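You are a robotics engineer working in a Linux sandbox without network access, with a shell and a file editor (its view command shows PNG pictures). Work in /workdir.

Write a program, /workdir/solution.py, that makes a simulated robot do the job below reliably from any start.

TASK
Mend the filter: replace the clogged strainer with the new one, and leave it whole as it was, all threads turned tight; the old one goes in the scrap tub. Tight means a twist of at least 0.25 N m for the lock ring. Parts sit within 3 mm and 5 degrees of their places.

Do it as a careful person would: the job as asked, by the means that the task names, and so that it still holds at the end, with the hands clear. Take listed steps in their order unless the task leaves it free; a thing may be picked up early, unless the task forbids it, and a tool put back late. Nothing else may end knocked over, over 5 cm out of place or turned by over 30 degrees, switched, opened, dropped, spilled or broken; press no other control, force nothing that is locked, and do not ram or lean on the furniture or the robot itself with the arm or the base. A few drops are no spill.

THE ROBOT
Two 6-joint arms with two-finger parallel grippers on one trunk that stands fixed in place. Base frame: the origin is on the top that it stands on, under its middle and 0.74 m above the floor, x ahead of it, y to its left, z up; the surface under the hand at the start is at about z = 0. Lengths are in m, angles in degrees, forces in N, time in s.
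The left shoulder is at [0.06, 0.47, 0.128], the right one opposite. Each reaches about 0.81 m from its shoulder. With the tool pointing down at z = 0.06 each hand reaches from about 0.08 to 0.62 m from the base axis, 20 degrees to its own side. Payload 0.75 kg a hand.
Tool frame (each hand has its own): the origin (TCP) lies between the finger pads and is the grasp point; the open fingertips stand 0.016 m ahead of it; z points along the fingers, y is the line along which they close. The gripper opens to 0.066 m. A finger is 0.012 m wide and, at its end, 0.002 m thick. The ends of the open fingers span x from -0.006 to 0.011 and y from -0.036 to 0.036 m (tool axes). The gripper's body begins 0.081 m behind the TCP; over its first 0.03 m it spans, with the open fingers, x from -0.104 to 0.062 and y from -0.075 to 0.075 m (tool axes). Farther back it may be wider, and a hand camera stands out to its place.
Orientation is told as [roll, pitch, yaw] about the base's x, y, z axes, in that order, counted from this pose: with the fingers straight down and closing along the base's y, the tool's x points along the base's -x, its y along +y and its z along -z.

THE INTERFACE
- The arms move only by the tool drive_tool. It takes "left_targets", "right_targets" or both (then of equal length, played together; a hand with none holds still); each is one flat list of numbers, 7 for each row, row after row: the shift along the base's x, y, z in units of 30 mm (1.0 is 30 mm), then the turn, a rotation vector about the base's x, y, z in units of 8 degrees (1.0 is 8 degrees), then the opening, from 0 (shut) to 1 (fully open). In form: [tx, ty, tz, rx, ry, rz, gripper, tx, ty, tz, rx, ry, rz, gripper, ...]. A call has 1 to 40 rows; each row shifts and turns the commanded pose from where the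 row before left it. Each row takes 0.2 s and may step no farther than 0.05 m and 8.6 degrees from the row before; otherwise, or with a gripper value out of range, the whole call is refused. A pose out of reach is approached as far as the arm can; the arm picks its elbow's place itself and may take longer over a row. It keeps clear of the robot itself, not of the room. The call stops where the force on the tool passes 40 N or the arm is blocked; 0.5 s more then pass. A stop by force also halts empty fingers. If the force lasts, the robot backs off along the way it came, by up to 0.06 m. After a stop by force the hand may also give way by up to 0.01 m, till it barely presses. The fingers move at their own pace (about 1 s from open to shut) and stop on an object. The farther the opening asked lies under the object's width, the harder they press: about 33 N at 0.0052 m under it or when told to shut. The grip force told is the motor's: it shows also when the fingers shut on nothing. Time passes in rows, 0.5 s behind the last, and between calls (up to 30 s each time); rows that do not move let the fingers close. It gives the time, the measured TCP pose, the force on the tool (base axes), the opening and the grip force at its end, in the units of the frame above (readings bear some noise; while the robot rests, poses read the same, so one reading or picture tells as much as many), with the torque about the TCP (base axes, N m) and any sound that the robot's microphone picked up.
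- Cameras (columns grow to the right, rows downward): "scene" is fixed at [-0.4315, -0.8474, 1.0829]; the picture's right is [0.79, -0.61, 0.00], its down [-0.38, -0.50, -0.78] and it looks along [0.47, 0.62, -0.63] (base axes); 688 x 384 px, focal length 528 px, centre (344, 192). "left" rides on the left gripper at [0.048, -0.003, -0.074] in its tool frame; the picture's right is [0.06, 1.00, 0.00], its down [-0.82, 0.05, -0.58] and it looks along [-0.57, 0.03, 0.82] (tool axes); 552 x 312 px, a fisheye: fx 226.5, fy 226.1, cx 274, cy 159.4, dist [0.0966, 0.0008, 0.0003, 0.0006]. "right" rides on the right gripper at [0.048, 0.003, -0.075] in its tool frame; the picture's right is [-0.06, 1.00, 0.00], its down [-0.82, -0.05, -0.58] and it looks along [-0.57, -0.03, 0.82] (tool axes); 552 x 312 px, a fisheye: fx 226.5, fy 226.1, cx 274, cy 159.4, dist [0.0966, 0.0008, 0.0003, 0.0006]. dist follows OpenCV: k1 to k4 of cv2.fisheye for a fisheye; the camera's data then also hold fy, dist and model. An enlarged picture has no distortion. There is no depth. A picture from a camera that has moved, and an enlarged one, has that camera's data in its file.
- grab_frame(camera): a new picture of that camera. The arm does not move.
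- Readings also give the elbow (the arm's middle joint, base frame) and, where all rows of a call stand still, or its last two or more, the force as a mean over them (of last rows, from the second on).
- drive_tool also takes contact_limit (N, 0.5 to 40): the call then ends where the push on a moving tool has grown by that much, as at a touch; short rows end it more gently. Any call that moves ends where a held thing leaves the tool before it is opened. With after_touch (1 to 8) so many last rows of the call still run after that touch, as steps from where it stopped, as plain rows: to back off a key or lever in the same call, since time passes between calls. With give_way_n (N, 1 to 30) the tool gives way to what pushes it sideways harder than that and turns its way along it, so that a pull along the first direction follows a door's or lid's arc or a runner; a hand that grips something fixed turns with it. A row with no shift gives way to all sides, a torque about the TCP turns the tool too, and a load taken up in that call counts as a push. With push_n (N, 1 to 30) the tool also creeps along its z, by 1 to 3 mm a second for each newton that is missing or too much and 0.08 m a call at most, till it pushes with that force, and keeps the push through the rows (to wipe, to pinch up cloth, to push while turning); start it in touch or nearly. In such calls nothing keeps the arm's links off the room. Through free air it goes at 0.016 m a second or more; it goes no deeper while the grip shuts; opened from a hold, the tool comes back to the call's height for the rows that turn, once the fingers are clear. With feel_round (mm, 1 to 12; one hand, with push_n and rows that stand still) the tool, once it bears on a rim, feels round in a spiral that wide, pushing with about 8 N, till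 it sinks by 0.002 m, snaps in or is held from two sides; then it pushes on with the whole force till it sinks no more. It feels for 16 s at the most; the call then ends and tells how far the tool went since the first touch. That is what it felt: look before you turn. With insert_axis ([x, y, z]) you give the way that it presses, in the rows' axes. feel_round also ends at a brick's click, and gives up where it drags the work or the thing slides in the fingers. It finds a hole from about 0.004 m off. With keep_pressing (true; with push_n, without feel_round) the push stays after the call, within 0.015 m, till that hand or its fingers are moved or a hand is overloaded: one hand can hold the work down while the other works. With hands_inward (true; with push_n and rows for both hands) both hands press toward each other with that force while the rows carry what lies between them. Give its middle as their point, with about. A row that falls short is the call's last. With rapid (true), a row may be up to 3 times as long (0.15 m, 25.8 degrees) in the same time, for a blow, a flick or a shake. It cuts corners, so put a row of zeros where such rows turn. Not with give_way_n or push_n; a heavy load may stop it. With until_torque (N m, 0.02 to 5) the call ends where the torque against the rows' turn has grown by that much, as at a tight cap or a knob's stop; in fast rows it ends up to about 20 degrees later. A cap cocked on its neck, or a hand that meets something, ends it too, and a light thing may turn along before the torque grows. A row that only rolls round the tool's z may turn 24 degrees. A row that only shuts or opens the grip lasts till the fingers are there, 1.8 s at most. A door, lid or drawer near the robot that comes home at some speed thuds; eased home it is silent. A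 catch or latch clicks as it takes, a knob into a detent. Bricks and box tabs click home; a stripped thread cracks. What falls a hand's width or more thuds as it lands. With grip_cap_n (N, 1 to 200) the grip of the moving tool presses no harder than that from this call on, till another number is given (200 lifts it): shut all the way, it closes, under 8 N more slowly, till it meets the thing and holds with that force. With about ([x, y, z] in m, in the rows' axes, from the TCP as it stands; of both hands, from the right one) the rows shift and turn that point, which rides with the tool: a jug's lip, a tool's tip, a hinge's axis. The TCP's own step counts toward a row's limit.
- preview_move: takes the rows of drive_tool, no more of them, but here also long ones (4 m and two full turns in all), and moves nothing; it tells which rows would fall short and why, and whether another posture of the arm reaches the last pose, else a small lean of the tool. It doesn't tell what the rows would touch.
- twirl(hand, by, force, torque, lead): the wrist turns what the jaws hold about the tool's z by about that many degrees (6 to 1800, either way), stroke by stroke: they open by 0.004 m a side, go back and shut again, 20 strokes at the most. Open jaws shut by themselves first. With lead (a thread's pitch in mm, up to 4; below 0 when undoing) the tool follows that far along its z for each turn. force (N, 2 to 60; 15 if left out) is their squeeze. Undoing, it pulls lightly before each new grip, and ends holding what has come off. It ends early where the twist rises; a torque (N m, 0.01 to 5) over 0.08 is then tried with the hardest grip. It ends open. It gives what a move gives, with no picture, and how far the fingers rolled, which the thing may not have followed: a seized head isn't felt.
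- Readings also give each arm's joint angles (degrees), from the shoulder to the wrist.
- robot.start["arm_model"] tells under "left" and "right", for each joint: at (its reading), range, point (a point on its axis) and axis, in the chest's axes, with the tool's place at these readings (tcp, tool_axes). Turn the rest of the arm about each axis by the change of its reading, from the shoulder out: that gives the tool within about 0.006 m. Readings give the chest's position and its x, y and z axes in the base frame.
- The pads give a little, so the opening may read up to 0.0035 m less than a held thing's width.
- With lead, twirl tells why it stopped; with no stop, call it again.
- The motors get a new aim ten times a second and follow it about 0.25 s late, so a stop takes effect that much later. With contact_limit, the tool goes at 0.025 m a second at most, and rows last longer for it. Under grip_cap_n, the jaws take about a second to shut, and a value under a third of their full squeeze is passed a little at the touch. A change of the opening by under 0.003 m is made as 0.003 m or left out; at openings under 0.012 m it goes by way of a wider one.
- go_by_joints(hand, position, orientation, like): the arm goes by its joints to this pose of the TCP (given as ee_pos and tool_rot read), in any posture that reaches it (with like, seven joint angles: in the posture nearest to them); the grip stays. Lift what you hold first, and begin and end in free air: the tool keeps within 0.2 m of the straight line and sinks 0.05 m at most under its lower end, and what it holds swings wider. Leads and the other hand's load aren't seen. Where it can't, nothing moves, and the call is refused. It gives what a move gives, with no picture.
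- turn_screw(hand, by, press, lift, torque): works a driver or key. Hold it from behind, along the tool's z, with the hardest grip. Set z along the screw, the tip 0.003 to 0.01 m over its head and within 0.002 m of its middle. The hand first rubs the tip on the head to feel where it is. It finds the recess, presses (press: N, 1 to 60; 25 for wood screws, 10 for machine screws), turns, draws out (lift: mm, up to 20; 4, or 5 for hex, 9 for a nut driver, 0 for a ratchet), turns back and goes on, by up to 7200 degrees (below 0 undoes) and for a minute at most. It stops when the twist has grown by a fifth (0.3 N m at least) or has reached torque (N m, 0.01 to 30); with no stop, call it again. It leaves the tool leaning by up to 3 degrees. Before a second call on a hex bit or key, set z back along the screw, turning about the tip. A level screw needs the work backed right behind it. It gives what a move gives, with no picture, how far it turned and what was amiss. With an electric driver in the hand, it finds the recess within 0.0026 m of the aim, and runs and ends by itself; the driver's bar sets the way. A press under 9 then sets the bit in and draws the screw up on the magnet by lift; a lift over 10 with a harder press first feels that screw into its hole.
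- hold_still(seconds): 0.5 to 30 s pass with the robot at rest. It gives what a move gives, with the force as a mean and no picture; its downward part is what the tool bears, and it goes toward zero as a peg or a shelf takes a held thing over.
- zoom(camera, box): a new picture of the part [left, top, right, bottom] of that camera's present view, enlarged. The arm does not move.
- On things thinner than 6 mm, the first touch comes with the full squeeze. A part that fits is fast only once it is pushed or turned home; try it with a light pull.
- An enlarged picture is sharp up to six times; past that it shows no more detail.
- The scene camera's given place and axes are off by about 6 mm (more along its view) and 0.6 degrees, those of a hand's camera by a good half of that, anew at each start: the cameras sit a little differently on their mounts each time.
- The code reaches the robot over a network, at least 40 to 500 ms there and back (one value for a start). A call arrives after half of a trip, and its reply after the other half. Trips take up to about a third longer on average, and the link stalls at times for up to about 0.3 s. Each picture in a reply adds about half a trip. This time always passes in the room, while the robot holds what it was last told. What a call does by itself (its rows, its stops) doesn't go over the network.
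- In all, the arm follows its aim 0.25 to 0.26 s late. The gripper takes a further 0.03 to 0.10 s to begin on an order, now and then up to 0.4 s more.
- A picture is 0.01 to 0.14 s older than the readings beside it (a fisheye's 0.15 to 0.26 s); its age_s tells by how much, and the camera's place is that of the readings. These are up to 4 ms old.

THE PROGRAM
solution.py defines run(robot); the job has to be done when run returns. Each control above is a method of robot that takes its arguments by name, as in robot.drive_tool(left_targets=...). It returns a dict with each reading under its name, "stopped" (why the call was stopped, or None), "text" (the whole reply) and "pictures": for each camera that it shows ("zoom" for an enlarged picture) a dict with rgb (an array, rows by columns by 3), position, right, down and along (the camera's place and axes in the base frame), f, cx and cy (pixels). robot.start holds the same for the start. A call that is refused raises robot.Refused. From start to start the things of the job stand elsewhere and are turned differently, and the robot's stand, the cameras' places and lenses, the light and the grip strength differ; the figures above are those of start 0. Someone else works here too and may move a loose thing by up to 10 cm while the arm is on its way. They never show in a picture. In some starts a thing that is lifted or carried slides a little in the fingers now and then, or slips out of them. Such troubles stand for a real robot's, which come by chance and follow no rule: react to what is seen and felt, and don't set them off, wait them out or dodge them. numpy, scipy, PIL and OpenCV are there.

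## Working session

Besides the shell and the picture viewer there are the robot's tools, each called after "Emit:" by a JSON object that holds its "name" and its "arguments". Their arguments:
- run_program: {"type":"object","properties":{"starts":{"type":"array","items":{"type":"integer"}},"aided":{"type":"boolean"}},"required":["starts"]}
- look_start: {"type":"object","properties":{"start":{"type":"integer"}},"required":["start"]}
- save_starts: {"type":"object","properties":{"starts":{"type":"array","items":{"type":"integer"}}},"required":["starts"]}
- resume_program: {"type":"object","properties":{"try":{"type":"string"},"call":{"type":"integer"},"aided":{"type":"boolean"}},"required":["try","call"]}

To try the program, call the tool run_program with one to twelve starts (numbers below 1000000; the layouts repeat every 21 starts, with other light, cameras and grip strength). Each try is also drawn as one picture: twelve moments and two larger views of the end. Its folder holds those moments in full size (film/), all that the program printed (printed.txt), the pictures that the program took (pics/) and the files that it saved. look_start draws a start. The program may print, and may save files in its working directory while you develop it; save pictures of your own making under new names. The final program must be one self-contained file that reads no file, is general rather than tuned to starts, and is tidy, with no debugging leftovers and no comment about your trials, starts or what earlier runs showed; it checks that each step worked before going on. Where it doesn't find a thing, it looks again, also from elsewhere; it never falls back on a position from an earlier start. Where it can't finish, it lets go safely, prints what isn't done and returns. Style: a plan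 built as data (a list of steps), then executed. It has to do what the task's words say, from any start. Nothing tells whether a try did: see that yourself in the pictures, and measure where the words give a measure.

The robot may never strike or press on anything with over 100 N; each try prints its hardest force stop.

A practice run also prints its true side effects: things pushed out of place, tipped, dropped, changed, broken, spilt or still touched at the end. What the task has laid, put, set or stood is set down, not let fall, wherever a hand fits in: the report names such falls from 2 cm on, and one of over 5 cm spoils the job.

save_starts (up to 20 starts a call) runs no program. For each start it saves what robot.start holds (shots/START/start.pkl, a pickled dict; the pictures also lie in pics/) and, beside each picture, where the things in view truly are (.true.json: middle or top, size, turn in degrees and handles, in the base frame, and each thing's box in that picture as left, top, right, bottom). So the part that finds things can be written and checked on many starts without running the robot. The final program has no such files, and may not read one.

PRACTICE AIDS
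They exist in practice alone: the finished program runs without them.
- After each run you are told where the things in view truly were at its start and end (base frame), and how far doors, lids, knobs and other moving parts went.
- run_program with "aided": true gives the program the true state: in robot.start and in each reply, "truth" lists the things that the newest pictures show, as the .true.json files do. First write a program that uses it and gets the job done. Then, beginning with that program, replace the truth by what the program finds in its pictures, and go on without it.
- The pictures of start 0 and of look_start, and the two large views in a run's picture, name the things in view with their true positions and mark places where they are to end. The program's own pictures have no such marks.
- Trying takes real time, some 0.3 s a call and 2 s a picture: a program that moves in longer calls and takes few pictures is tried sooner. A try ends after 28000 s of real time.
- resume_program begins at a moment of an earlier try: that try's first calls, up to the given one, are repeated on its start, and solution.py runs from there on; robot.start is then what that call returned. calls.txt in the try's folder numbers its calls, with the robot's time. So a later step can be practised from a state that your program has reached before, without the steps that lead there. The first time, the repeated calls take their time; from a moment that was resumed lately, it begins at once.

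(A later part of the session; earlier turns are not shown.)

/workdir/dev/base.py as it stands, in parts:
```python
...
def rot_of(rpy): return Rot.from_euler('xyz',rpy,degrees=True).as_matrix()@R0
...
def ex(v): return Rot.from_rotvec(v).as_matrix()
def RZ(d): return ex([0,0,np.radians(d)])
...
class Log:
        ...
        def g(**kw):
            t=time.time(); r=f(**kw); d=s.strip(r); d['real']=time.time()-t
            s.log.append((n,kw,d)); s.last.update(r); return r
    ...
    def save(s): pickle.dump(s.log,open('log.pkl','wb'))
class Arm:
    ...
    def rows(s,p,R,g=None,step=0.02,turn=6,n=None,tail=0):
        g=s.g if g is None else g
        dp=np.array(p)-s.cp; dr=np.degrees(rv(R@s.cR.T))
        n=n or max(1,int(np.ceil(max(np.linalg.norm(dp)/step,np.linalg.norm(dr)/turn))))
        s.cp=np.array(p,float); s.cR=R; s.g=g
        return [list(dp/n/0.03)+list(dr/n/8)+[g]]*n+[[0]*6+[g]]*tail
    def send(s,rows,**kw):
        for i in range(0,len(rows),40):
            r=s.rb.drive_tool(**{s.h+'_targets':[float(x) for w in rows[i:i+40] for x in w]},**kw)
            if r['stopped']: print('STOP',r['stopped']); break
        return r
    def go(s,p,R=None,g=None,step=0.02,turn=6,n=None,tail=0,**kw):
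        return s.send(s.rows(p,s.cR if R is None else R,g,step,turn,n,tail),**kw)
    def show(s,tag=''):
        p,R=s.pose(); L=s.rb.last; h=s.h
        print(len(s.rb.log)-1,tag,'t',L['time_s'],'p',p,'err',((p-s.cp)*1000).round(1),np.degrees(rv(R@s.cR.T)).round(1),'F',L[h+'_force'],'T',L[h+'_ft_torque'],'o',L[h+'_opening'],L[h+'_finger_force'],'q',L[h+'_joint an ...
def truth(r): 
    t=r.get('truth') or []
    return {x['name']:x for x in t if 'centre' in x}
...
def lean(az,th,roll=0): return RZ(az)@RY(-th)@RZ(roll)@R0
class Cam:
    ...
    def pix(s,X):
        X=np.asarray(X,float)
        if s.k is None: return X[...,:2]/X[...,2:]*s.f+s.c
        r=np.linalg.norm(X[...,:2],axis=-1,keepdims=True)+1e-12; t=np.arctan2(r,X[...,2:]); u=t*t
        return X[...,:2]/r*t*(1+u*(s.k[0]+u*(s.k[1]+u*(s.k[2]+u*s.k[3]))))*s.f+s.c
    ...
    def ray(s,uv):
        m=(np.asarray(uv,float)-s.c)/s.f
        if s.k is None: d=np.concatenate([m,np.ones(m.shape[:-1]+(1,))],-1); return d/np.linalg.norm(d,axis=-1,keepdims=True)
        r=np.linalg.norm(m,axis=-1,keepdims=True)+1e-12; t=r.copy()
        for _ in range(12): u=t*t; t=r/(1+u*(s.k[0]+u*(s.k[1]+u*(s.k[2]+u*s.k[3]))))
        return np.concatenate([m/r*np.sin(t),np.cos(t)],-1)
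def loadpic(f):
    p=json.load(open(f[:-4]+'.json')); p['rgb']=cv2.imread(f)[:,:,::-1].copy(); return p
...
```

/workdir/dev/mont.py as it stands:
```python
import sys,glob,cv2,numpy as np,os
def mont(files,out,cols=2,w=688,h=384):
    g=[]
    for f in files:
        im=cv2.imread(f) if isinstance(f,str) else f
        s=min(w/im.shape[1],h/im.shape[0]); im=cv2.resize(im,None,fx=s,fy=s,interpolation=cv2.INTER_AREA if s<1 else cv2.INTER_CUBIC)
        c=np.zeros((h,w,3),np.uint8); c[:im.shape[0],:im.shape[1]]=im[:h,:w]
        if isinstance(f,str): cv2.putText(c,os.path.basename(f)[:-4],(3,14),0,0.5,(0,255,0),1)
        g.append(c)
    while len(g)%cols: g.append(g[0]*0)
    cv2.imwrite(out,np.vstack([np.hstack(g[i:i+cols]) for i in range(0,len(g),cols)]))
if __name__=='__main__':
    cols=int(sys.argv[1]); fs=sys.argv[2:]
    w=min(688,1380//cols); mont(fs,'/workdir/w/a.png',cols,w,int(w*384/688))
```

Emit:
{"name": "run_program", "arguments": {"starts": [16], "aided": true}}

```text
start 16: the program ran to its end; ended at 17 s after 22 calls; force stops 0; side effects: none; picture: runs/004_start16/film.png
truly, at the start (base frame, m): filter canister middle [0.223, 0.004, 0.058], turned -92.0 degrees; strainer middle [0.287, -0.189, 0.069], turned -40.0 degrees; filter lid middle [0.223, 0.004, 0.136], turned -92.0 degrees; lock ring middle [0.223, 0.004, 0.112], turned -92.0 degrees; red magnet middle [0.223, 0.004, 0.111], turned -92.0 degrees; scrap tub top [0.224, 0.221, 0.004], turned -83.0 degrees; leaflet middle [0.455, 0.38, 0.133], turned -101.0 degrees; scrap tub middle [0.224, 0.221, 0.025], turned -83.0 degrees; service board middle [0.266, -0.255, 0.027], turned -89.0 degrees
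truly, at the end (base frame, m): filter canister middle [0.223, 0.004, 0.058], turned -92.0 degrees; strainer middle [0.287, -0.189, 0.069], turned -40.0 degrees; filter lid middle [0.223, 0.004, 0.136], turned -92.0 degrees; lock ring middle [0.223, 0.004, 0.112], turned -92.0 degrees; red magnet middle [0.223, 0.004, 0.111], turned -92.0 degrees; scrap tub top [0.224, 0.221, 0.004], turned -83.0 degrees; service board middle [0.266, -0.255, 0.027], turned -89.0 degrees; scrap tub middle [0.224, 0.221, 0.025], turned -83.0 degrees
zoom [375, 207, 411, 264] 6.74 times; it has an f, cx and cy of its own
zoom [349, 240, 433, 332] 4.17 times; it has an f, cx and cy of its own
zoom [500, 254, 540, 307] 7.25 times; it has an f, cx and cy of its own
zoom [494, 292, 534, 345] 7.25 times; it has an f, cx and cy of its own
zoom [456, 278, 644, 384] 3.62 times; it has an f, cx and cy of its own
7 R t 4.8 p [ 0.2497 -0.2978  0.2869] err [-0.3  2.2  6.9] [ 0.8  0.8 -0.1] F [1.9, 2.1, 2.2] T [-0.03, -0.03, -0.08] o 0.0659 0.1 q [41.4, -18.5, 0.0, 97.9, 1.2, 100.7, -3.3]
zoom [171, 0, 395, 176] 2.02 times; it has an f, cx and cy of its own
11 side t 11.1 p [0.1916 0.0891 0.1531] err [-1.7  0.1  3.1] [-0.2  0.3 -0.7] F [1.2, 0.0, 1.5] T [0.09, 0.01, -0.02] o 0.0659 0.1 q [70.5, -12.8, 0.0, 133.4, 6.2, 9.4, -6.5]
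zoom [222, 61, 334, 209] 3.53 times; it has an f, cx and cy of its own
zoom [216, 0, 353, 124] 3.45 times; it has an f, cx and cy of its own
16 over t 16.2 p [0.2202 0.0041 0.2175] err [-2.8  0.1 -2.5] [0.4 0.8 0. ] F [-3.2, 6.3, -4.0] T [-0.05, -0.01, 0.03] o 0.0659 0.1 q [70.8, 29.7, 0.0, 49.1, 0.6, 101.8, 0.1]
zoom [207, 25, 362, 180] 3.15 times; it has an f, cx and cy of its own
1.84 times; it has an f, cx and cy of its own
4.45 times; it has an f, cx and cy of its own
4.32 times; it has an f, cx and cy of its own
0.57 times; it has an f, cx and cy of its own
```

```bash
cd /workdir; P=runs/004_start16/pics; ls $P/*.png | xargs -n1 basename | tr '\n' ' '; for i in 012 013 017 018 019 020 022; do cat $P/${i}_*.json; python3 -c "
import cv2,glob; print(cv2.imread(glob.glob('$P/${i}_*.png')[0]).shape)"; done; python3 dev/mont.py 2 $P/00[2-6]*.png $P/009*.png; cp w/a.png w/b.png;  python3 dev/mont.py 2 $P/01[2349]*.png $P/018*.png $P/020*.png
```

```text
000_left.png 000_right.png 000_scene.png 001_scene.png 002_zoom.png 003_zoom.png 004_zoom.png 005_zoom.png 006_zoom.png 008_right.png 009_zoom.png 014_left.png 015_zoom.png 016_zoom.png 020_left.png 021_zoom.png 022_zoom.png 023_zoom.png 024_zoom.png 025_zoom.png {"position": [0.2019, 0.0484, 0.2926], "right": [0.9228, 0.3852, -0.0111], "down": [0.3237, -0.759, 0.5649], "along": [0.2093, -0.5248, -0.8251], "f": 226.5, "cx": 274.0, "cy": 159.4, "fy": 226.1, "dist": [0.0966, 0.0008, 0.0003, 0.0006], "model": "fisheye", "age_s": 0.182}(312, 552, 3)
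{"position": [0.202, 0.0484, 0.2926], "right": [0.9228, 0.3852, -0.0111], "down": [0.3237, -0.7589, 0.565], "along": [0.2093, -0.5249, -0.825], "f": 417.3, "cx": 273.2, "cy": 429.6, "age_s": 0.182}(552, 552, 3)cat: 'runs/004_start16/pics/012_*.json': No such file or directory
Traceback (most recent call last):
  File "<string>", line 2, in <module>
    import cv2,glob; print(cv2.imread(glob.glob('runs/004_start16/pics/012_*.png')[0]).shape)
                                      ~~~~~~~~~~~~~~~~~~~~~~~~~~~~~~~~~~~~~~~~~~~~^^^
IndexError: list index out of range
cat: 'runs/004_start16/pics/013_*.json': No such file or directory
Traceback (most recent call last):
  File "<string>", line 2, in <module>
    import cv2,glob; print(cv2.imread(glob.glob('runs/004_start16/pics/013_*.png')[0]).shape)
                                      ~~~~~~~~~~~~~~~~~~~~~~~~~~~~~~~~~~~~~~~~~~~~^^^
IndexError: list index out of range
cat: 'runs/004_start16/pics/017_*.json': No such file or directory
Traceback (most recent call last):
  File "<string>", line 2, in <module>
    import cv2,glob; print(cv2.imread(glob.glob('runs/004_start16/pics/017_*.png')[0]).shape)
                                      ~~~~~~~~~~~~~~~~~~~~~~~~~~~~~~~~~~~~~~~~~~~~^^^
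IndexError: list index out of range
cat: 'runs/004_start16/pics/018_*.json': No such file or directory
Traceback (most recent call last):
  File "<string>", line 2, in <module>
    import cv2,glob; print(cv2.imread(glob.glob('runs/004_start16/pics/018_*.png')[0]).shape)
                                      ~~~~~~~~~~~~~~~~~~~~~~~~~~~~~~~~~~~~~~~~~~~~^^^
IndexError: list index out of range
cat: 'runs/004_start16/pics/019_*.json': No such file or directory
Traceback (most recent call last):
  File "<string>", line 2, in <module>
    import cv2,glob; print(cv2.imread(glob.glob('runs/004_start16/pics/019_*.png')[0]).shape)
                                      ~~~~~~~~~~~~~~~~~~~~~~~~~~~~~~~~~~~~~~~~~~~~^^^
IndexError: list index out of range
[ WARN:0@0.014] global loadsave.cpp:275 findDecoder imread_('runs/004_start16/pics/018*.png'): can't open/read file: check file path/integrity
Traceback (most recent call last):
  File "/workdir/dev/mont.py", line 14, in <module>
    w=min(688,1380//cols); mont(fs,'/workdir/w/a.png',cols,w,int(w*384/688))
                           ~~~~^^^^^^^^^^^^^^^^^^^^^^^^^^^^^^^^^^^^^^^^^^^^^
  File "/workdir/dev/mont.py", line 6, in mont
    s=min(w/im.shape[1],h/im.shape[0]); im=cv2.resize(im,None,fx=s,fy=s,interpolation=cv2.INTER_AREA if s<1 else cv2.INTER_CUBIC)
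            ^^^^^^^^
AttributeError: 'NoneType' object has no attribute 'shape'
```

View /workdir/w/b.png

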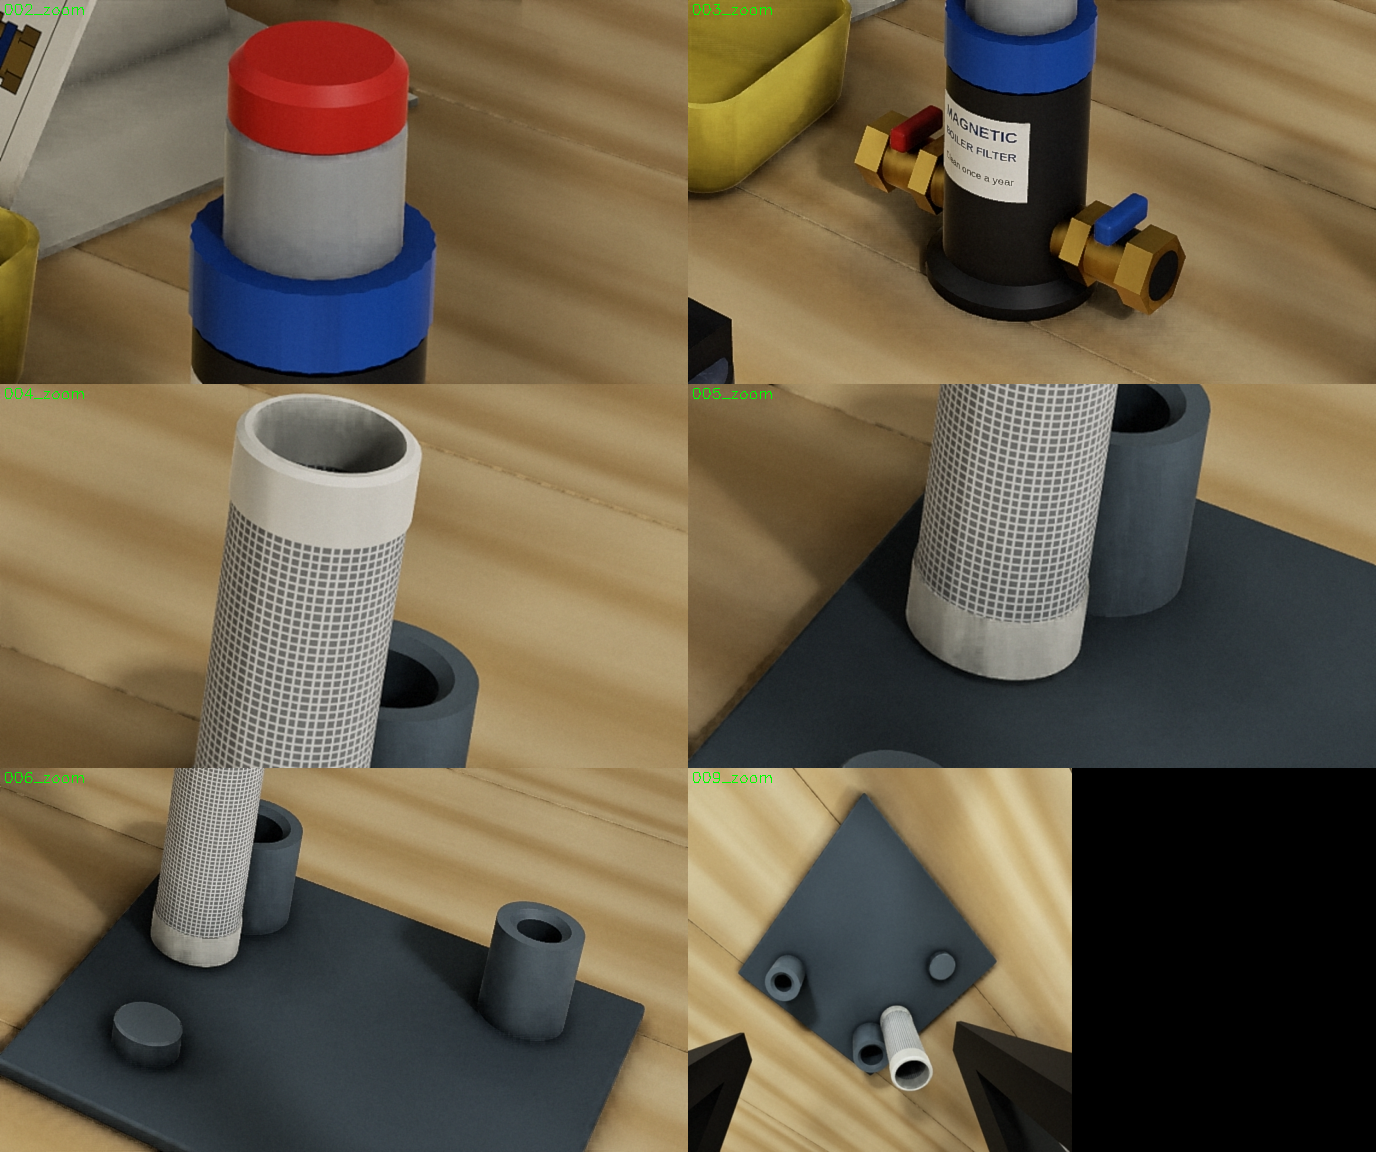

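View /workdir/w/a.png

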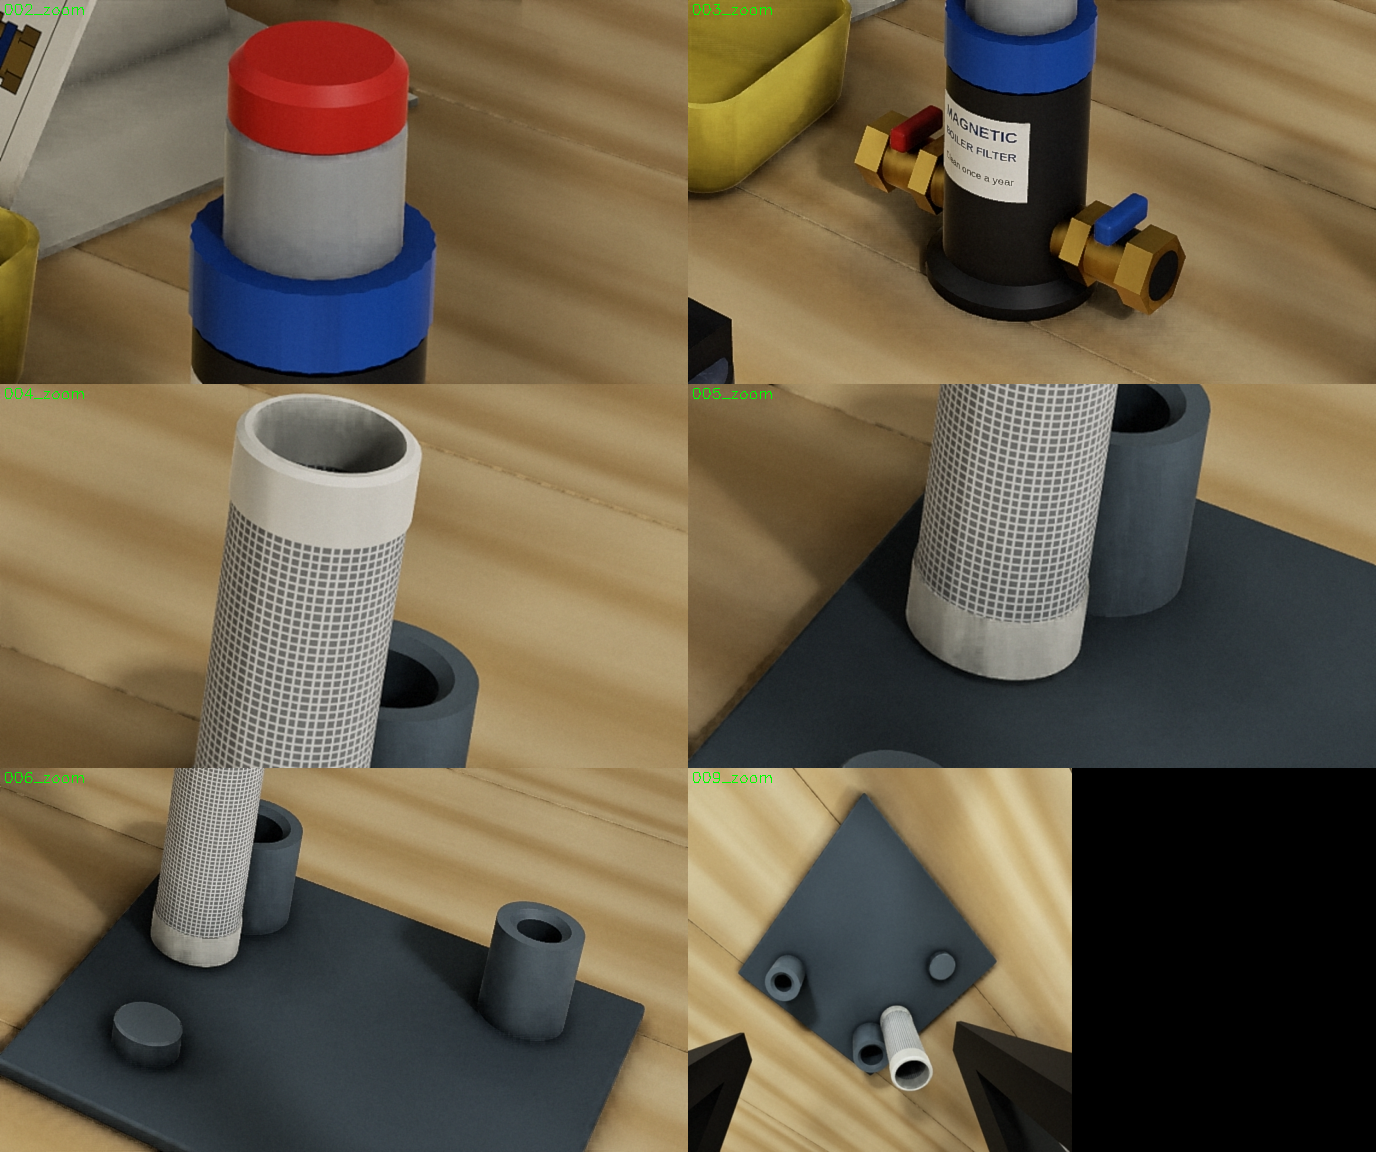

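```bash
cd /workdir; P=runs/004_start16/pics; cat > dev/m.py <<'EOF'
import sys,glob; sys.path.insert(0,'/workdir/dev')
from mont import mont
run=sorted(glob.glob(f'/workdir/runs/{int(sys.argv[1]):03d}_*'))[0]; cols=int(sys.argv[2])
fs=[f for i in sys.argv[3:] for f in sorted(glob.glob(f'{run}/pics/{int(i):03d}_*.png'))]
w=min(552,1380//cols); mont(fs,'/workdir/w/a.png',cols,w,w)
EOF
python3 dev/m.py 4 3 15 16 21 22 23 25; for i in 015 023 025; do cat $P/${i}_*.json; echo; done
```

```text
{"position": [0.1602, 0.172, 0.1639], "right": [0.9343, 0.3527, -0.0511], "down": [0.078, -0.0625, 0.995], "along": [0.3477, -0.9337, -0.0859], "f": 800.3, "cx": 260.4, "cy": 371.1, "age_s": 0.194}
{"position": [0.202, 0.0484, 0.2927], "right": [0.9228, 0.3852, -0.0111], "down": [0.3237, -0.7589, 0.5651], "along": [0.2094, -0.525, -0.825], "f": 1008.3, "cx": 614.2, "cy": 493.8, "age_s": 0.192}
{"position": [0.202, 0.0484, 0.2927], "right": [0.9228, 0.3853, -0.0111], "down": [0.3237, -0.7588, 0.5652], "along": [0.2094, -0.5251, -0.8249], "f": 128.7, "cx": 275.8, "cy": 275.8, "age_s": 0.191}
```

View /workdir/w/a.png

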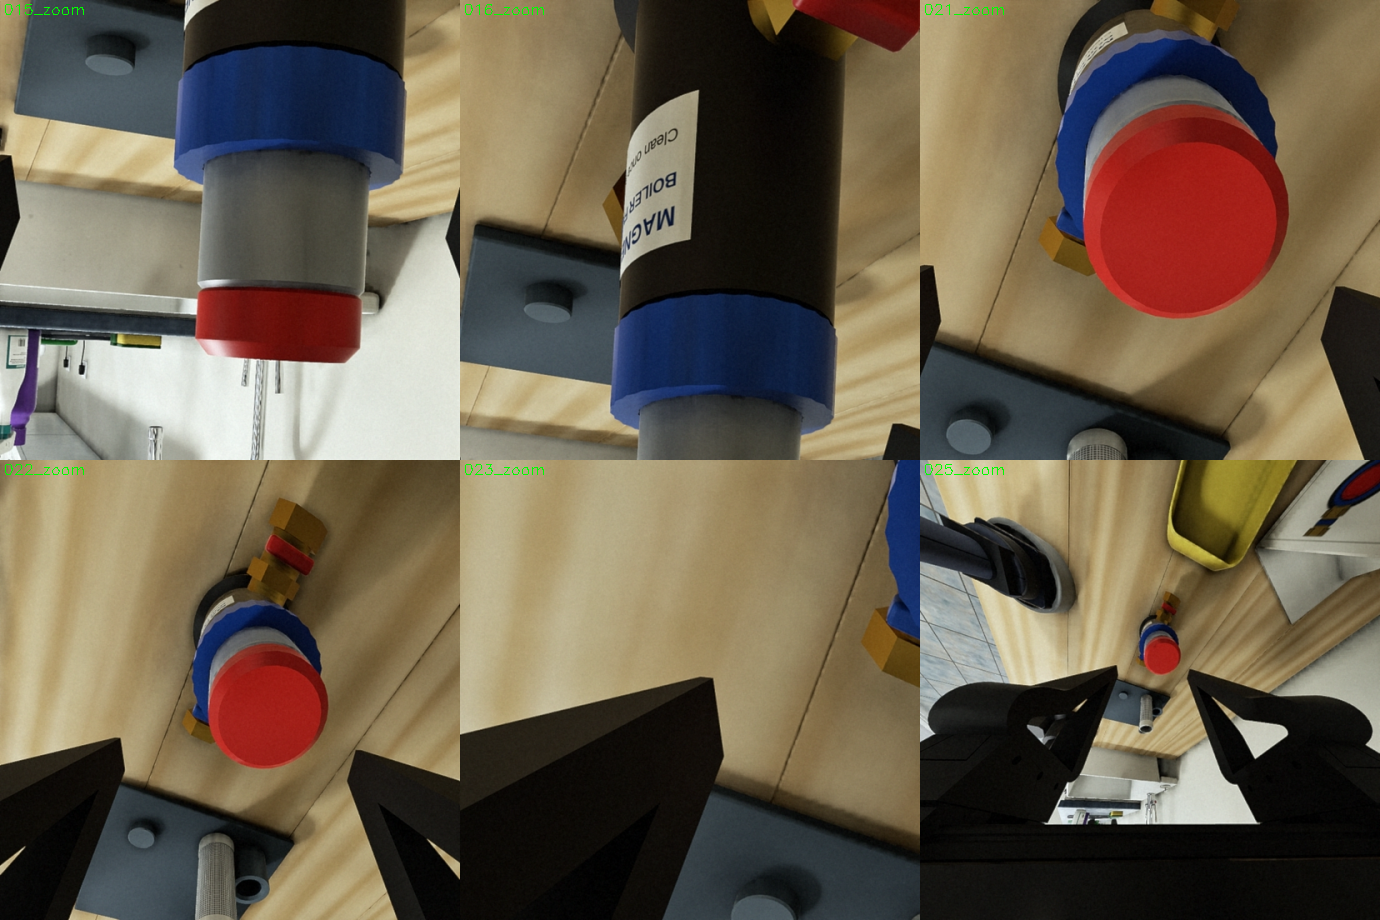

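```bash
cd /workdir
cat > dev/vis.py <<'EOF'
from scipy.spatial import ConvexHull
COL={'wood':(185,150,95),'red':(190,25,22),'blue':(15,50,135),'grey':(135,135,135),'black':(25,23,21),'white':(215,210,200),
     'mesh':(170,168,162),'slate':(55,66,74),'hole':(12,14,16),'finger':(22,20,18),'brass':(150,105,25),'bore':(90,88,82),'dirt':(90,65,35)}
NAMES=list(COL); RGB=np.array([COL[n] for n in NAMES],float)
class Lathe:
    """profile rows (r,z,paint of the face that starts here[,use]) in mm"""
    def __init__(s,rows):
        a=np.array([r[:2] for r in rows],float)/1000; s.v=a; s.a,s.b=a[:-1],a[1:]
        s.paint=np.array([NAMES.index(r[2]) for r in rows[:-1]])
        s.flat=np.abs(s.a[:,1]-s.b[:,1])<1e-7
        s.k=np.where(s.flat,0,(s.b[:,0]-s.a[:,0])/np.where(s.flat,1,s.b[:,1]-s.a[:,1])); s.r0=s.a[:,0]-s.k*s.a[:,1]
        s.lo=np.minimum(s.a,s.b); s.hi=np.maximum(s.a,s.b)
    def cast(s,o,D):
        dz=D[:,2:]; c=s.r0+s.k*o[2]
        A=(D[:,:2]**2).sum(1)[:,None]-(s.k*dz)**2; B=(D[:,:2]@o[:2])[:,None]-s.k*dz*c; C=o[:2]@o[:2]-c*c
        with np.errstate(all='ignore'):
            w=np.sqrt(B*B-A*C); t=np.stack([(-B-w)/A,(-B+w)/A]); z=o[2]+t*dz
            t=np.where((z>=s.lo[:,1])&(z<=s.hi[:,1])&(t>0),t,np.inf).min(0)
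            u=(s.a[:,1]-o[2])/dz; r=np.hypot(o[0]+u*D[:,:1],o[1]+u*D[:,1:2])
            t=np.where(s.flat,np.where((r>=s.lo[:,0])&(r<=s.hi[:,0])&(u>0),u,np.inf),t)
        return t.min(1),t.argmin(1)
    def edges(s,o,gap):
        P=[];T=[];I=[]
        for i,(r,z) in enumerate(s.v):
            if r>0:
                a=np.linspace(0,2*np.pi,max(16,int(6.3*r/gap)),endpoint=False)
                P.append(np.c_[r*np.cos(a),r*np.sin(a),z+0*a]); T.append(np.c_[-np.sin(a),np.cos(a),0*a]); I.append(np.c_[i+0*a,i+0*a,0*a,a])
        for i in np.nonzero(~s.flat)[0]:
            c=(s.r0[i]+s.k[i]*o[2])/max(np.hypot(o[0],o[1]),1e-9); n=int(np.linalg.norm(s.b[i]-s.a[i])/gap)
            if abs(c)<1 and n:
                f=(np.arange(n)+.5)/n; m=s.a[i]+f[:,None]*(s.b[i]-s.a[i])
                for a in np.arctan2(o[1],o[0])+np.array([1,-1])*np.arccos(c):
                    P.append(np.c_[m[:,0]*np.cos(a),m[:,0]*np.sin(a),m[:,1]]); T.append(np.tile([s.k[i]*np.cos(a),s.k[i]*np.sin(a),1],(n,1))); I.append(np.c_[i+0*f,i+1+0*f,f,a+0*f])
        s.I=np.vstack(I)
        return np.vstack(P),np.vstack(T)
    def at(s,I):
        m=s.v[I[:,0].astype(int)]*(1-I[:,2:3])+s.v[I[:,1].astype(int)]*I[:,2:3]
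        return np.c_[m[:,0]*np.cos(I[:,3]),m[:,0]*np.sin(I[:,3]),m[:,1]]
class Block:
    def __init__(s,corners,lines,paint):
        s.v=np.array(corners,float)/1000; s.lines=lines
        e=ConvexHull(s.v).equations; s.e=e[np.unique(e.round(5),axis=0,return_index=True)[1]]; s.paint=np.full(len(s.e),NAMES.index(paint))
    def cast(s,o,D):
        d=D@s.e[:,:3].T
        with np.errstate(all='ignore'): t=-(s.e[:,:3]@o+s.e[:,3])/d
        a=np.where(d<0,t,-np.inf); b=np.where(d>0,t,np.inf).min(1); n=a.max(1)
        return np.where((n<b)&(n>0),n,np.inf),a.argmax(1)
    def edges(s,o,gap):
        I=[np.zeros((0,4))]
        for i,j in s.lines:
            n=max(1,int(np.linalg.norm(s.v[i]-s.v[j])/gap)); f=(np.arange(n)+.5)/n; I.append(np.c_[i+0*f,j+0*f,f,0*f])
        s.I=I=np.vstack(I)
        return s.at(I),s.v[I[:,1].astype(int)]-s.v[I[:,0].astype(int)]
    def at(s,I): return s.v[I[:,0].astype(int)]*(1-I[:,2:3])+s.v[I[:,1].astype(int)]*I[:,2:3]
def frame(R=np.eye(3),p=(0,0,0)):
    T=np.eye(4); T[:3,:3]=R; T[:3,3]=p; return T
def inv(T): return frame(T[:3,:3].T,-T[:3,:3].T@T[:3,3])
def app(T,P): return np.asarray(P)@T[:3,:3].T+T[:3,3]
def twist(x): return frame(ex(x[3:6]),x[:3])
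def cast(bodies,D):
    """bodies: (shape, pose in camera)"""
    t=np.full(len(D),np.inf); who=np.full(len(D),-1); face=np.zeros(len(D),int); paint=np.zeros(len(D),int)
    for i,(sh,T) in enumerate(bodies):
        u,f=sh.cast(inv(T)[:3,3],D@T[:3,:3]); m=u<t
        t[m]=u[m]; who[m]=i; face[m]=f[m]; paint[m]=sh.paint[f[m]]
    return t,who,face,paint
def outline(cam,bodies,use,gap=7,side=1.2):
    H,W=cam.rgb.shape[:2]; out=[]
    for i in use:
        sh,T=bodies[i]; d=np.linalg.norm(app(T,[0,0,sh.v[:,-1].mean()]))
        P,Tn=sh.edges(inv(T)[:3,3],gap*d/cam.f[0]); X=app(T,P); I=sh.I
        uv=cam.pix(X); e=cam.pix(app(T,P+Tn/np.linalg.norm(Tn,axis=1)[:,None]*1e-4))-uv
        n=e[:,::-1]*[1,-1]/(np.linalg.norm(e,axis=1)[:,None]+1e-12)
        ok=(X[:,2]>0.02)&(uv>4).all(1)&(uv<[W-5,H-5]).all(1)
        out.append((np.full(ok.sum(),i),P[ok],uv[ok],n[ok],np.linalg.norm(X[ok],axis=1),I[ok]))
    b,P,uv,n,d,I=[np.concatenate(c) for c in zip(*out)]
    N=len(b); t,who,face,paint=[x.reshape(3,N) for x in cast(bodies,cam.ray(np.vstack([uv-side*n,uv+side*n,uv])))]
    ok=(t[2]>d-0.0012)&((who[0]!=who[1])|(face[0]!=face[1]))&((who[0]==b)|(who[1]==b))
    return dict(b=b[ok],P=P[ok],uv=uv[ok],n=n[ok],lo=paint[0][ok],hi=paint[1][ok],I=I[ok],who=who[:2,ok].T)
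def prep(cam,s=1.0):
    cam.im=cv2.GaussianBlur(cam.rgb.astype(np.float32),(0,0),s)
def response(cam,E,reach,step=0.5):
    ts=np.arange(-reach-1,reach+1.01,step); m=(E['uv'][:,None]+ts[None,:,None]*E['n'][:,None]).astype(np.float32)
    S=cv2.remap(cam.im,m[...,0],m[...,1],cv2.INTER_LINEAR,borderMode=cv2.BORDER_REPLICATE); k=int(round(1/step))
    G=(S[:,2*k:]-S[:,:-2*k])/2; d=RGB[E['hi']]-RGB[E['lo']]; L=np.linalg.norm(d,axis=1)
    mag=np.linalg.norm(G,axis=2); sg=(G*(d/(L[:,None]+1e-9))[:,None]).sum(2)
    return ts[k:-k],np.where((L>60)[:,None],0.7*sg+0.3*mag,0.7*mag)
def match(cam,E,reach):
    ts,S=response(cam,E,reach); peak=np.zeros_like(S,bool); peak[:,1:-1]=(S[:,1:-1]>=S[:,:-2])&(S[:,1:-1]>S[:,2:])
    sc=np.where(peak,np.sqrt(np.clip(S,0,40))/(1+(ts/(0.7*reach))**2),0); j=np.clip(sc.argmax(1),1,len(ts)-2); i=np.arange(len(j))
    a,b,c=S[i,j-1],S[i,j],S[i,j+1]; off=ts[j]+0.25*np.clip((a-c)/np.minimum(a-2*b+c,-1e-6),-1,1)
    return off,np.where(peak[i,j],np.clip((b-2)/8,0,1),0)
def draw(cam,E,off=None,w=None):
    im=cv2.resize(cam.rgb[:,:,::-1],None,fx=1,fy=1).copy()
    for i,p in enumerate(E['uv']):
        c=(0,255,0) if off is None or (abs(off[i])<1.2 and w[i]>0.2) else (255,0,255)
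        cv2.circle(im,tuple(np.round(p*16).astype(int)),16,c,-1,cv2.LINE_AA,4)
    return im
def shift_search(cam,E,reach):
    gx=cv2.Sobel(cam.im,-1,1,0,scale=1/8); gy=cv2.Sobel(cam.im,-1,0,1,scale=1/8); pad=reach+1
    gx,gy=[np.pad(g,((pad,pad),(pad,pad),(0,0))) for g in (gx,gy)]; acc=np.zeros((2*reach+1,)*2,np.float32)
    for (u,v),n,lo,hi in list(zip(np.round(E['uv']).astype(int),E['n'],E['lo'],E['hi']))[::max(1,len(E['n'])//250)]:
        w=np.s_[v+1:v+2*reach+2,u+1:u+2*reach+2]; G=gx[w]*n[0]+gy[w]*n[1]; d=RGB[hi]-RGB[lo]; L=np.linalg.norm(d)
        acc+=np.clip(G@(d/L) if L>60 else 0.5*np.linalg.norm(G,axis=2),0,15)
    acc=cv2.GaussianBlur(acc,(0,0),2); v,u=np.unravel_index(acc.argmax(),acc.shape); return np.array([u-reach,v-reach],float)
def fit(cam,scene,x,sig,use,search=0,reaches=(14,10,7,5,3,3,2,2),x0=None):
    """scene(x)->bodies in camera frame"""
    x=np.array(x,float); x0=x.copy() if x0 is None else x0; Pi=np.diag(1/np.array(sig)**2) if np.ndim(sig)==1 else np.linalg.inv(sig)
    for it,reach in enumerate(((0,) if search else ())+tuple(reaches)):
        B=scene(x); E=outline(cam,B,use)
        if len(E['b'])<10: return x,0,E,None,None
        def along(B):
            T=np.array([b[1] for b in B])[E['b']]; return (cam.pix(np.einsum('nij,nj->ni',T[:,:3,:3],E['P'])+T[:,:3,3])*E['n']).sum(1)
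        a=along(B); J=np.array([(along(scene(x+1e-5*e))-a)/1e-5 for e in np.eye(len(x))]).T
        if reach: off,w=match(cam,E,reach)
        else: off=E['n']@shift_search(cam,E,search); w=np.ones(len(off))
        d=np.zeros(len(x)); sc=max(reach,0) or 8; noise=max(1.5,sc)
        for k in range(5):
            r=off-J@d; ww=w/(1+(r/(0.3*sc))**2)**2/noise**2 if reach else w/30**2
            Hh=(J*ww[:,None]).T@J+Pi; d=np.linalg.solve(Hh,J.T@(ww*off)+Pi@(x0-x))
        x=x+d
    r=off-J@d; E['r']=r; E['w']=w; E['cov']=np.linalg.inv(Hh)
    return x,np.mean((np.abs(r)<1.2)&(w>0.2)),E,r,w
EOF
cat > dev/shapes.py <<'EOF'
G=dict(fb=36,fz=4,cz=10,cr=28.5,sz=101,rr=29.6,r0=102,r1=123,ri=22.4,lr=21.7,l1=155,kr=21.5,k1=168.5,kt=18,k2=172)
def shapes(g):
    return dict(
    can=Lathe([(g['fb'],0,'black'),(g['fb'],g['fz'],'black'),(g['cr'],g['cz'],'black'),(g['cr'],g['sz'],'black'),(25,g['sz'],'black'),(25,116,'black'),(20,116,'hole'),(20,12,'hole'),(0,12,'')]),
    ring=Lathe([(26,g['r0'],'blue'),(g['rr'],g['r0'],'blue'),(g['rr'],g['r1'],'blue'),(g['ri'],g['r1'],'blue'),(g['ri'],119,'')]),
    lid=Lathe([(25,116,'grey'),(25,119,'grey'),(g['lr'],119,'grey'),(g['lr'],g['l1']-1,'grey'),(g['lr']-1,g['l1'],'grey'),(8,g['l1'],'')]),
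    magnet=Lathe([(0,50,'grey'),(6,50,'grey'),(6,g['l1'],'red'),(g['kr'],g['l1'],'red'),(g['kr'],g['k1'],'red'),(g['kt'],g['k2'],'red'),(0,g['k2'],'')]))
EOF
cat > w/t.py <<'EOF'
exec(open('dev/base.py').read()+open('dev/vis.py').read()+open('dev/shapes.py').read())
from mont import mont
S=shapes(G); ims=[]
for n in ('002','003','015','016','021','022'):
    cam=Cam(loadpic(f'runs/004_start16/pics/{n}_zoom.png')); prep(cam); C=frame(cam.R,cam.o)
    def scene(x):
        T=inv(C)@frame(p=[0.223,0.004,0.13])@twist(x)@frame(p=[0,0,-0.13])
        return [(S[k],T) for k in ('can','ring','lid','magnet')]
    t=time.time(); x,q,E,r,w=fit(cam,scene,np.zeros(6),[.02]*3+[.06,.06,1e-4],[0,1,2,3],search=110)
    print(n,x[:3]*1000,np.degrees(x[3:]),q,len(r),time.time()-t); ims.append(draw(cam,E,r,w))
mont(ims,'w/a.png',3,460,460)
EOF
PYTHONPATH=dev python3 w/t.py
```

```text
Traceback (most recent call last):
  File "/workdir/w/t.py", line 1, in <module>
    exec(open('dev/base.py').read()+open('dev/vis.py').read()+open('dev/shapes.py').read())
    ~~~~^^^^^^^^^^^^^^^^^^^^^^^^^^^^^^^^^^^^^^^^^^^^^^^^^^^^^^^^^^^^^^^^^^^^^^^^^^^^^^^^^^^
  File "<string>", line 1, in <module>
ModuleNotFoundError: No module named 'cv2'
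```

View /workdir/w/a.png

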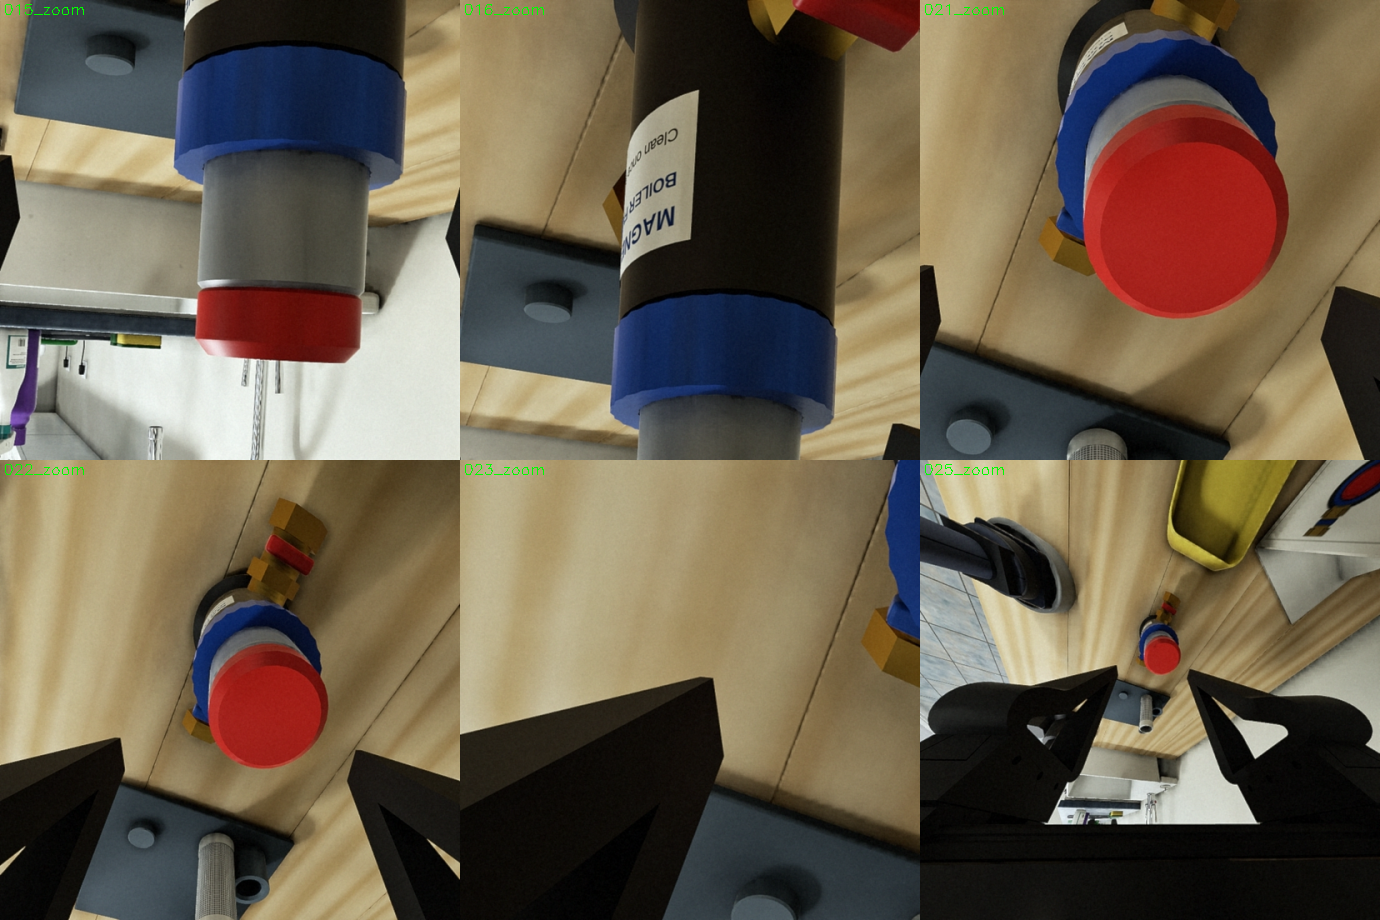

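```bash
cd /workdir; cat > dev/all.py <<'EOF'
import sys; sys.path.insert(0,'/workdir/dev')
from mont import mont
exec(''.join(open(f'/workdir/dev/{n}.py').read() for n in ('base','vis','shapes')))
EOF
sed -i '1,2d' w/t.py; sed -i "1i exec(open('dev/all.py').read())" w/t.py; python3 w/t.py
```

```text
002 [-6.2545  4.8803  4.5247] [-0.3888  0.1526 -0.    ] 0.6212424849699398 499 0.34693241119384766
003 [-4.23    6.3026  3.3551] [-0.1634 -0.4827 -0.    ] 0.6337579617834395 314 0.22394728660583496
015 [ 12.8608  11.6082 -11.1826] [2.7265 0.6001 0.    ] 0.594758064516129 496 0.22857666015625
016 [ 12.5716  11.9736 -11.1425] [2.674  0.6395 0.    ] 0.6495726495726496 351 0.2995743751525879
021 [ 4.2355 13.1879 -0.5247] [ 2.043  0.647 -0.   ] 0.29444444444444445 540 0.2708749771118164
022 [ 4.6854 13.4138  0.0599] [ 1.7675  2.8285 -0.    ] 0.7264437689969605 329 0.25291872024536133
```

View /workdir/w/a.png

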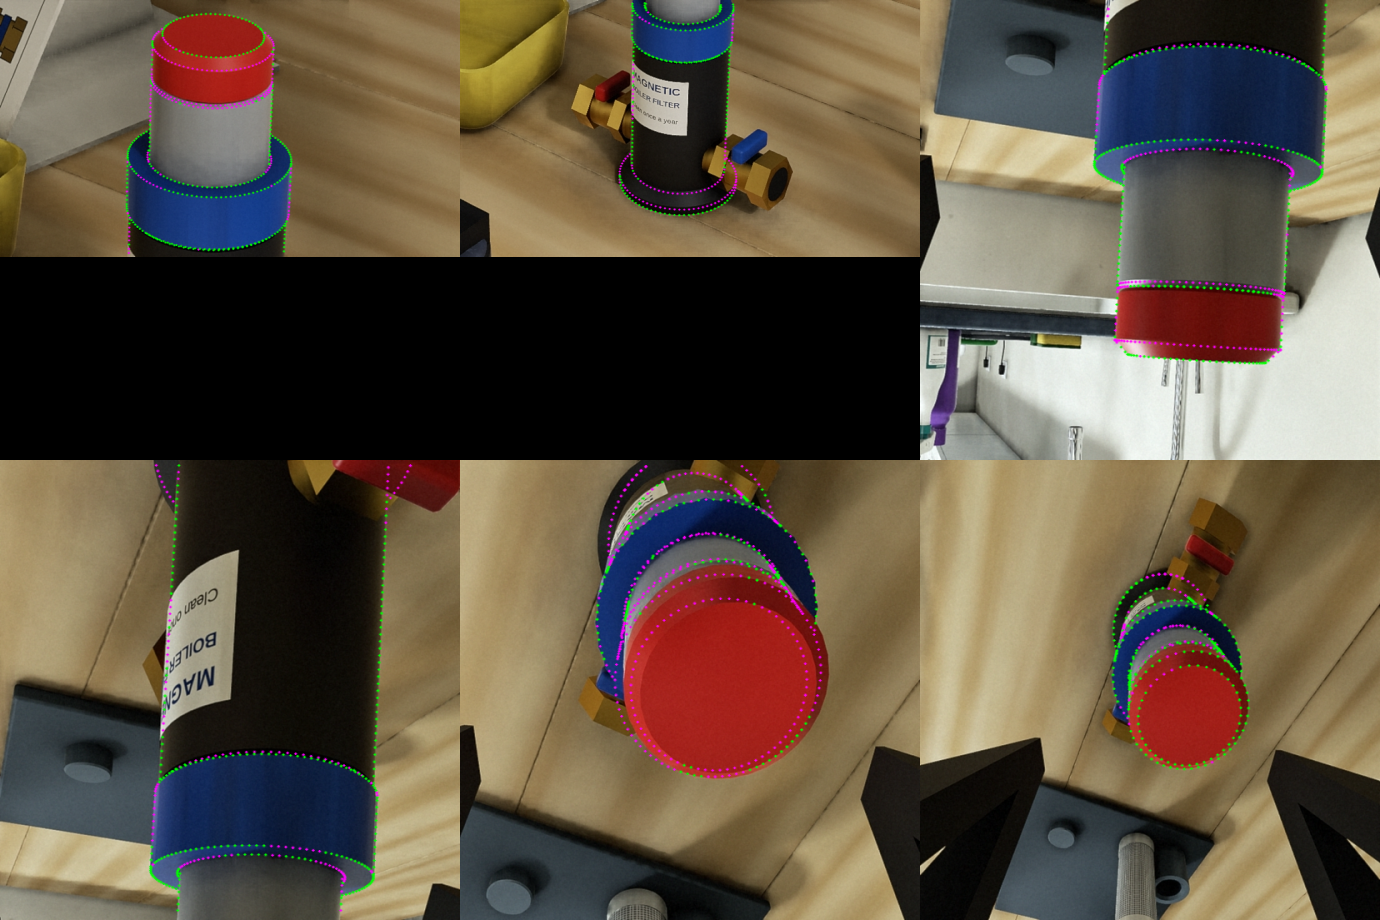

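```bash
cd /workdir; cat > dev/e3.py <<'EOF'
BOX=[150,20,400,160]
def run(robot):
    rb=Log(robot); rng=np.random.default_rng(1)
    try:
        T=truth(rb.start); c=np.array(T['filter canister']['centre']); b=np.array(T['service board']['centre'])
        L=Arm(rb,'left'); R=Arm(rb,'right')
        def shot(A,tag):
            rb.zoom(camera=A.h,box=BOX); A.show(tag)
        R.go([0.25,-0.3,0.28],rot_of([0,0,45]),tail=2)
        az=np.degrees(np.arctan2(c[1]-0.47,c[0]-0.06)); u=RZ(az)[:,0]
        L.go(np.r_[c[:2]-u[:2]*0.06,0.27],lean(az,0),tail=2); shot(L,'L')
        for back,z,th,ro,g in [(0.03,0.22,0,0,1),(0,0.21,0,0,.6),(0,0.21,0,40,.3),(0,0.21,0,90,1),(0,0.21,0,0,1),(0,0.21,0,-40,1),(0,0.21,0,-90,1),(0,0.21,0,0,1),
                               (0.04,0.28,10,0,1),(0.08,0.25,20,0,1),(0.1,0.2,30,0,1),(0.1,0.16,45,0,1),(0.08,0.25,20,0,1),(0,0.21,0,0,1)]:
            L.go(np.r_[c[:2]-u[:2]*back,z],lean(az,th,ro),g=g,tail=5); shot(L,'L')
        for d in ([0.02,0,0],[-0.02,0,0],[0,0.02,0],[0,-0.02,0],[0,0,0.02],[0,0,-0.015]):
            p=L.cp.copy(); L.send(L.rows(p+d,L.cR,tail=1)+L.rows(p,L.cR,tail=2)); shot(L,'Lrep')
        L.go([0.25,0.3,0.28],lean(-40,0),tail=1)
        az=np.degrees(np.arctan2(b[1]+0.47,b[0]-0.06)); u=RZ(az)[:,0]; v=RZ(az)[:,1]
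        for back,side,z,th,ro,g in [(0.03,0,0.28,0,0,1),(0.03,0,0.2,0,0,.6),(0.03,0.05,0.18,0,0,.3),(0.03,-0.05,0.18,0,0,1),(-0.03,0,0.18,0,0,1),(0,0,0.2,0,45,1),(0,0,0.2,0,90,1),(0,0,0.2,0,0,1),(0,0,0.2,0,-45,1),(0,0,0.2,0,-90,1),(0,0,0.2,0,0,1),
                               (0.06,0,0.22,15,0,1),(0.1,0,0.2,25,0,1),(0,0,0.33,0,0,1),(0,0,0.2,0,0,1)]:
            R.go(np.r_[b[:2]-u[:2]*back+v[:2]*side,z],lean(az,th,ro),g=g,tail=5); shot(R,'R')
        for d in ([0.02,0,0],[-0.02,0,0],[0,0.02,0],[0,-0.02,0],[0,0,0.02],[0,0,-0.015]):
            p=R.cp.copy(); R.send(R.rows(p+d,R.cR,tail=1)+R.rows(p,R.cR,tail=2)); shot(R,'Rrep')
    finally: rb.save()
EOF
cat dev/base.py dev/e3.py > solution.py
```

```text
(no output)
```

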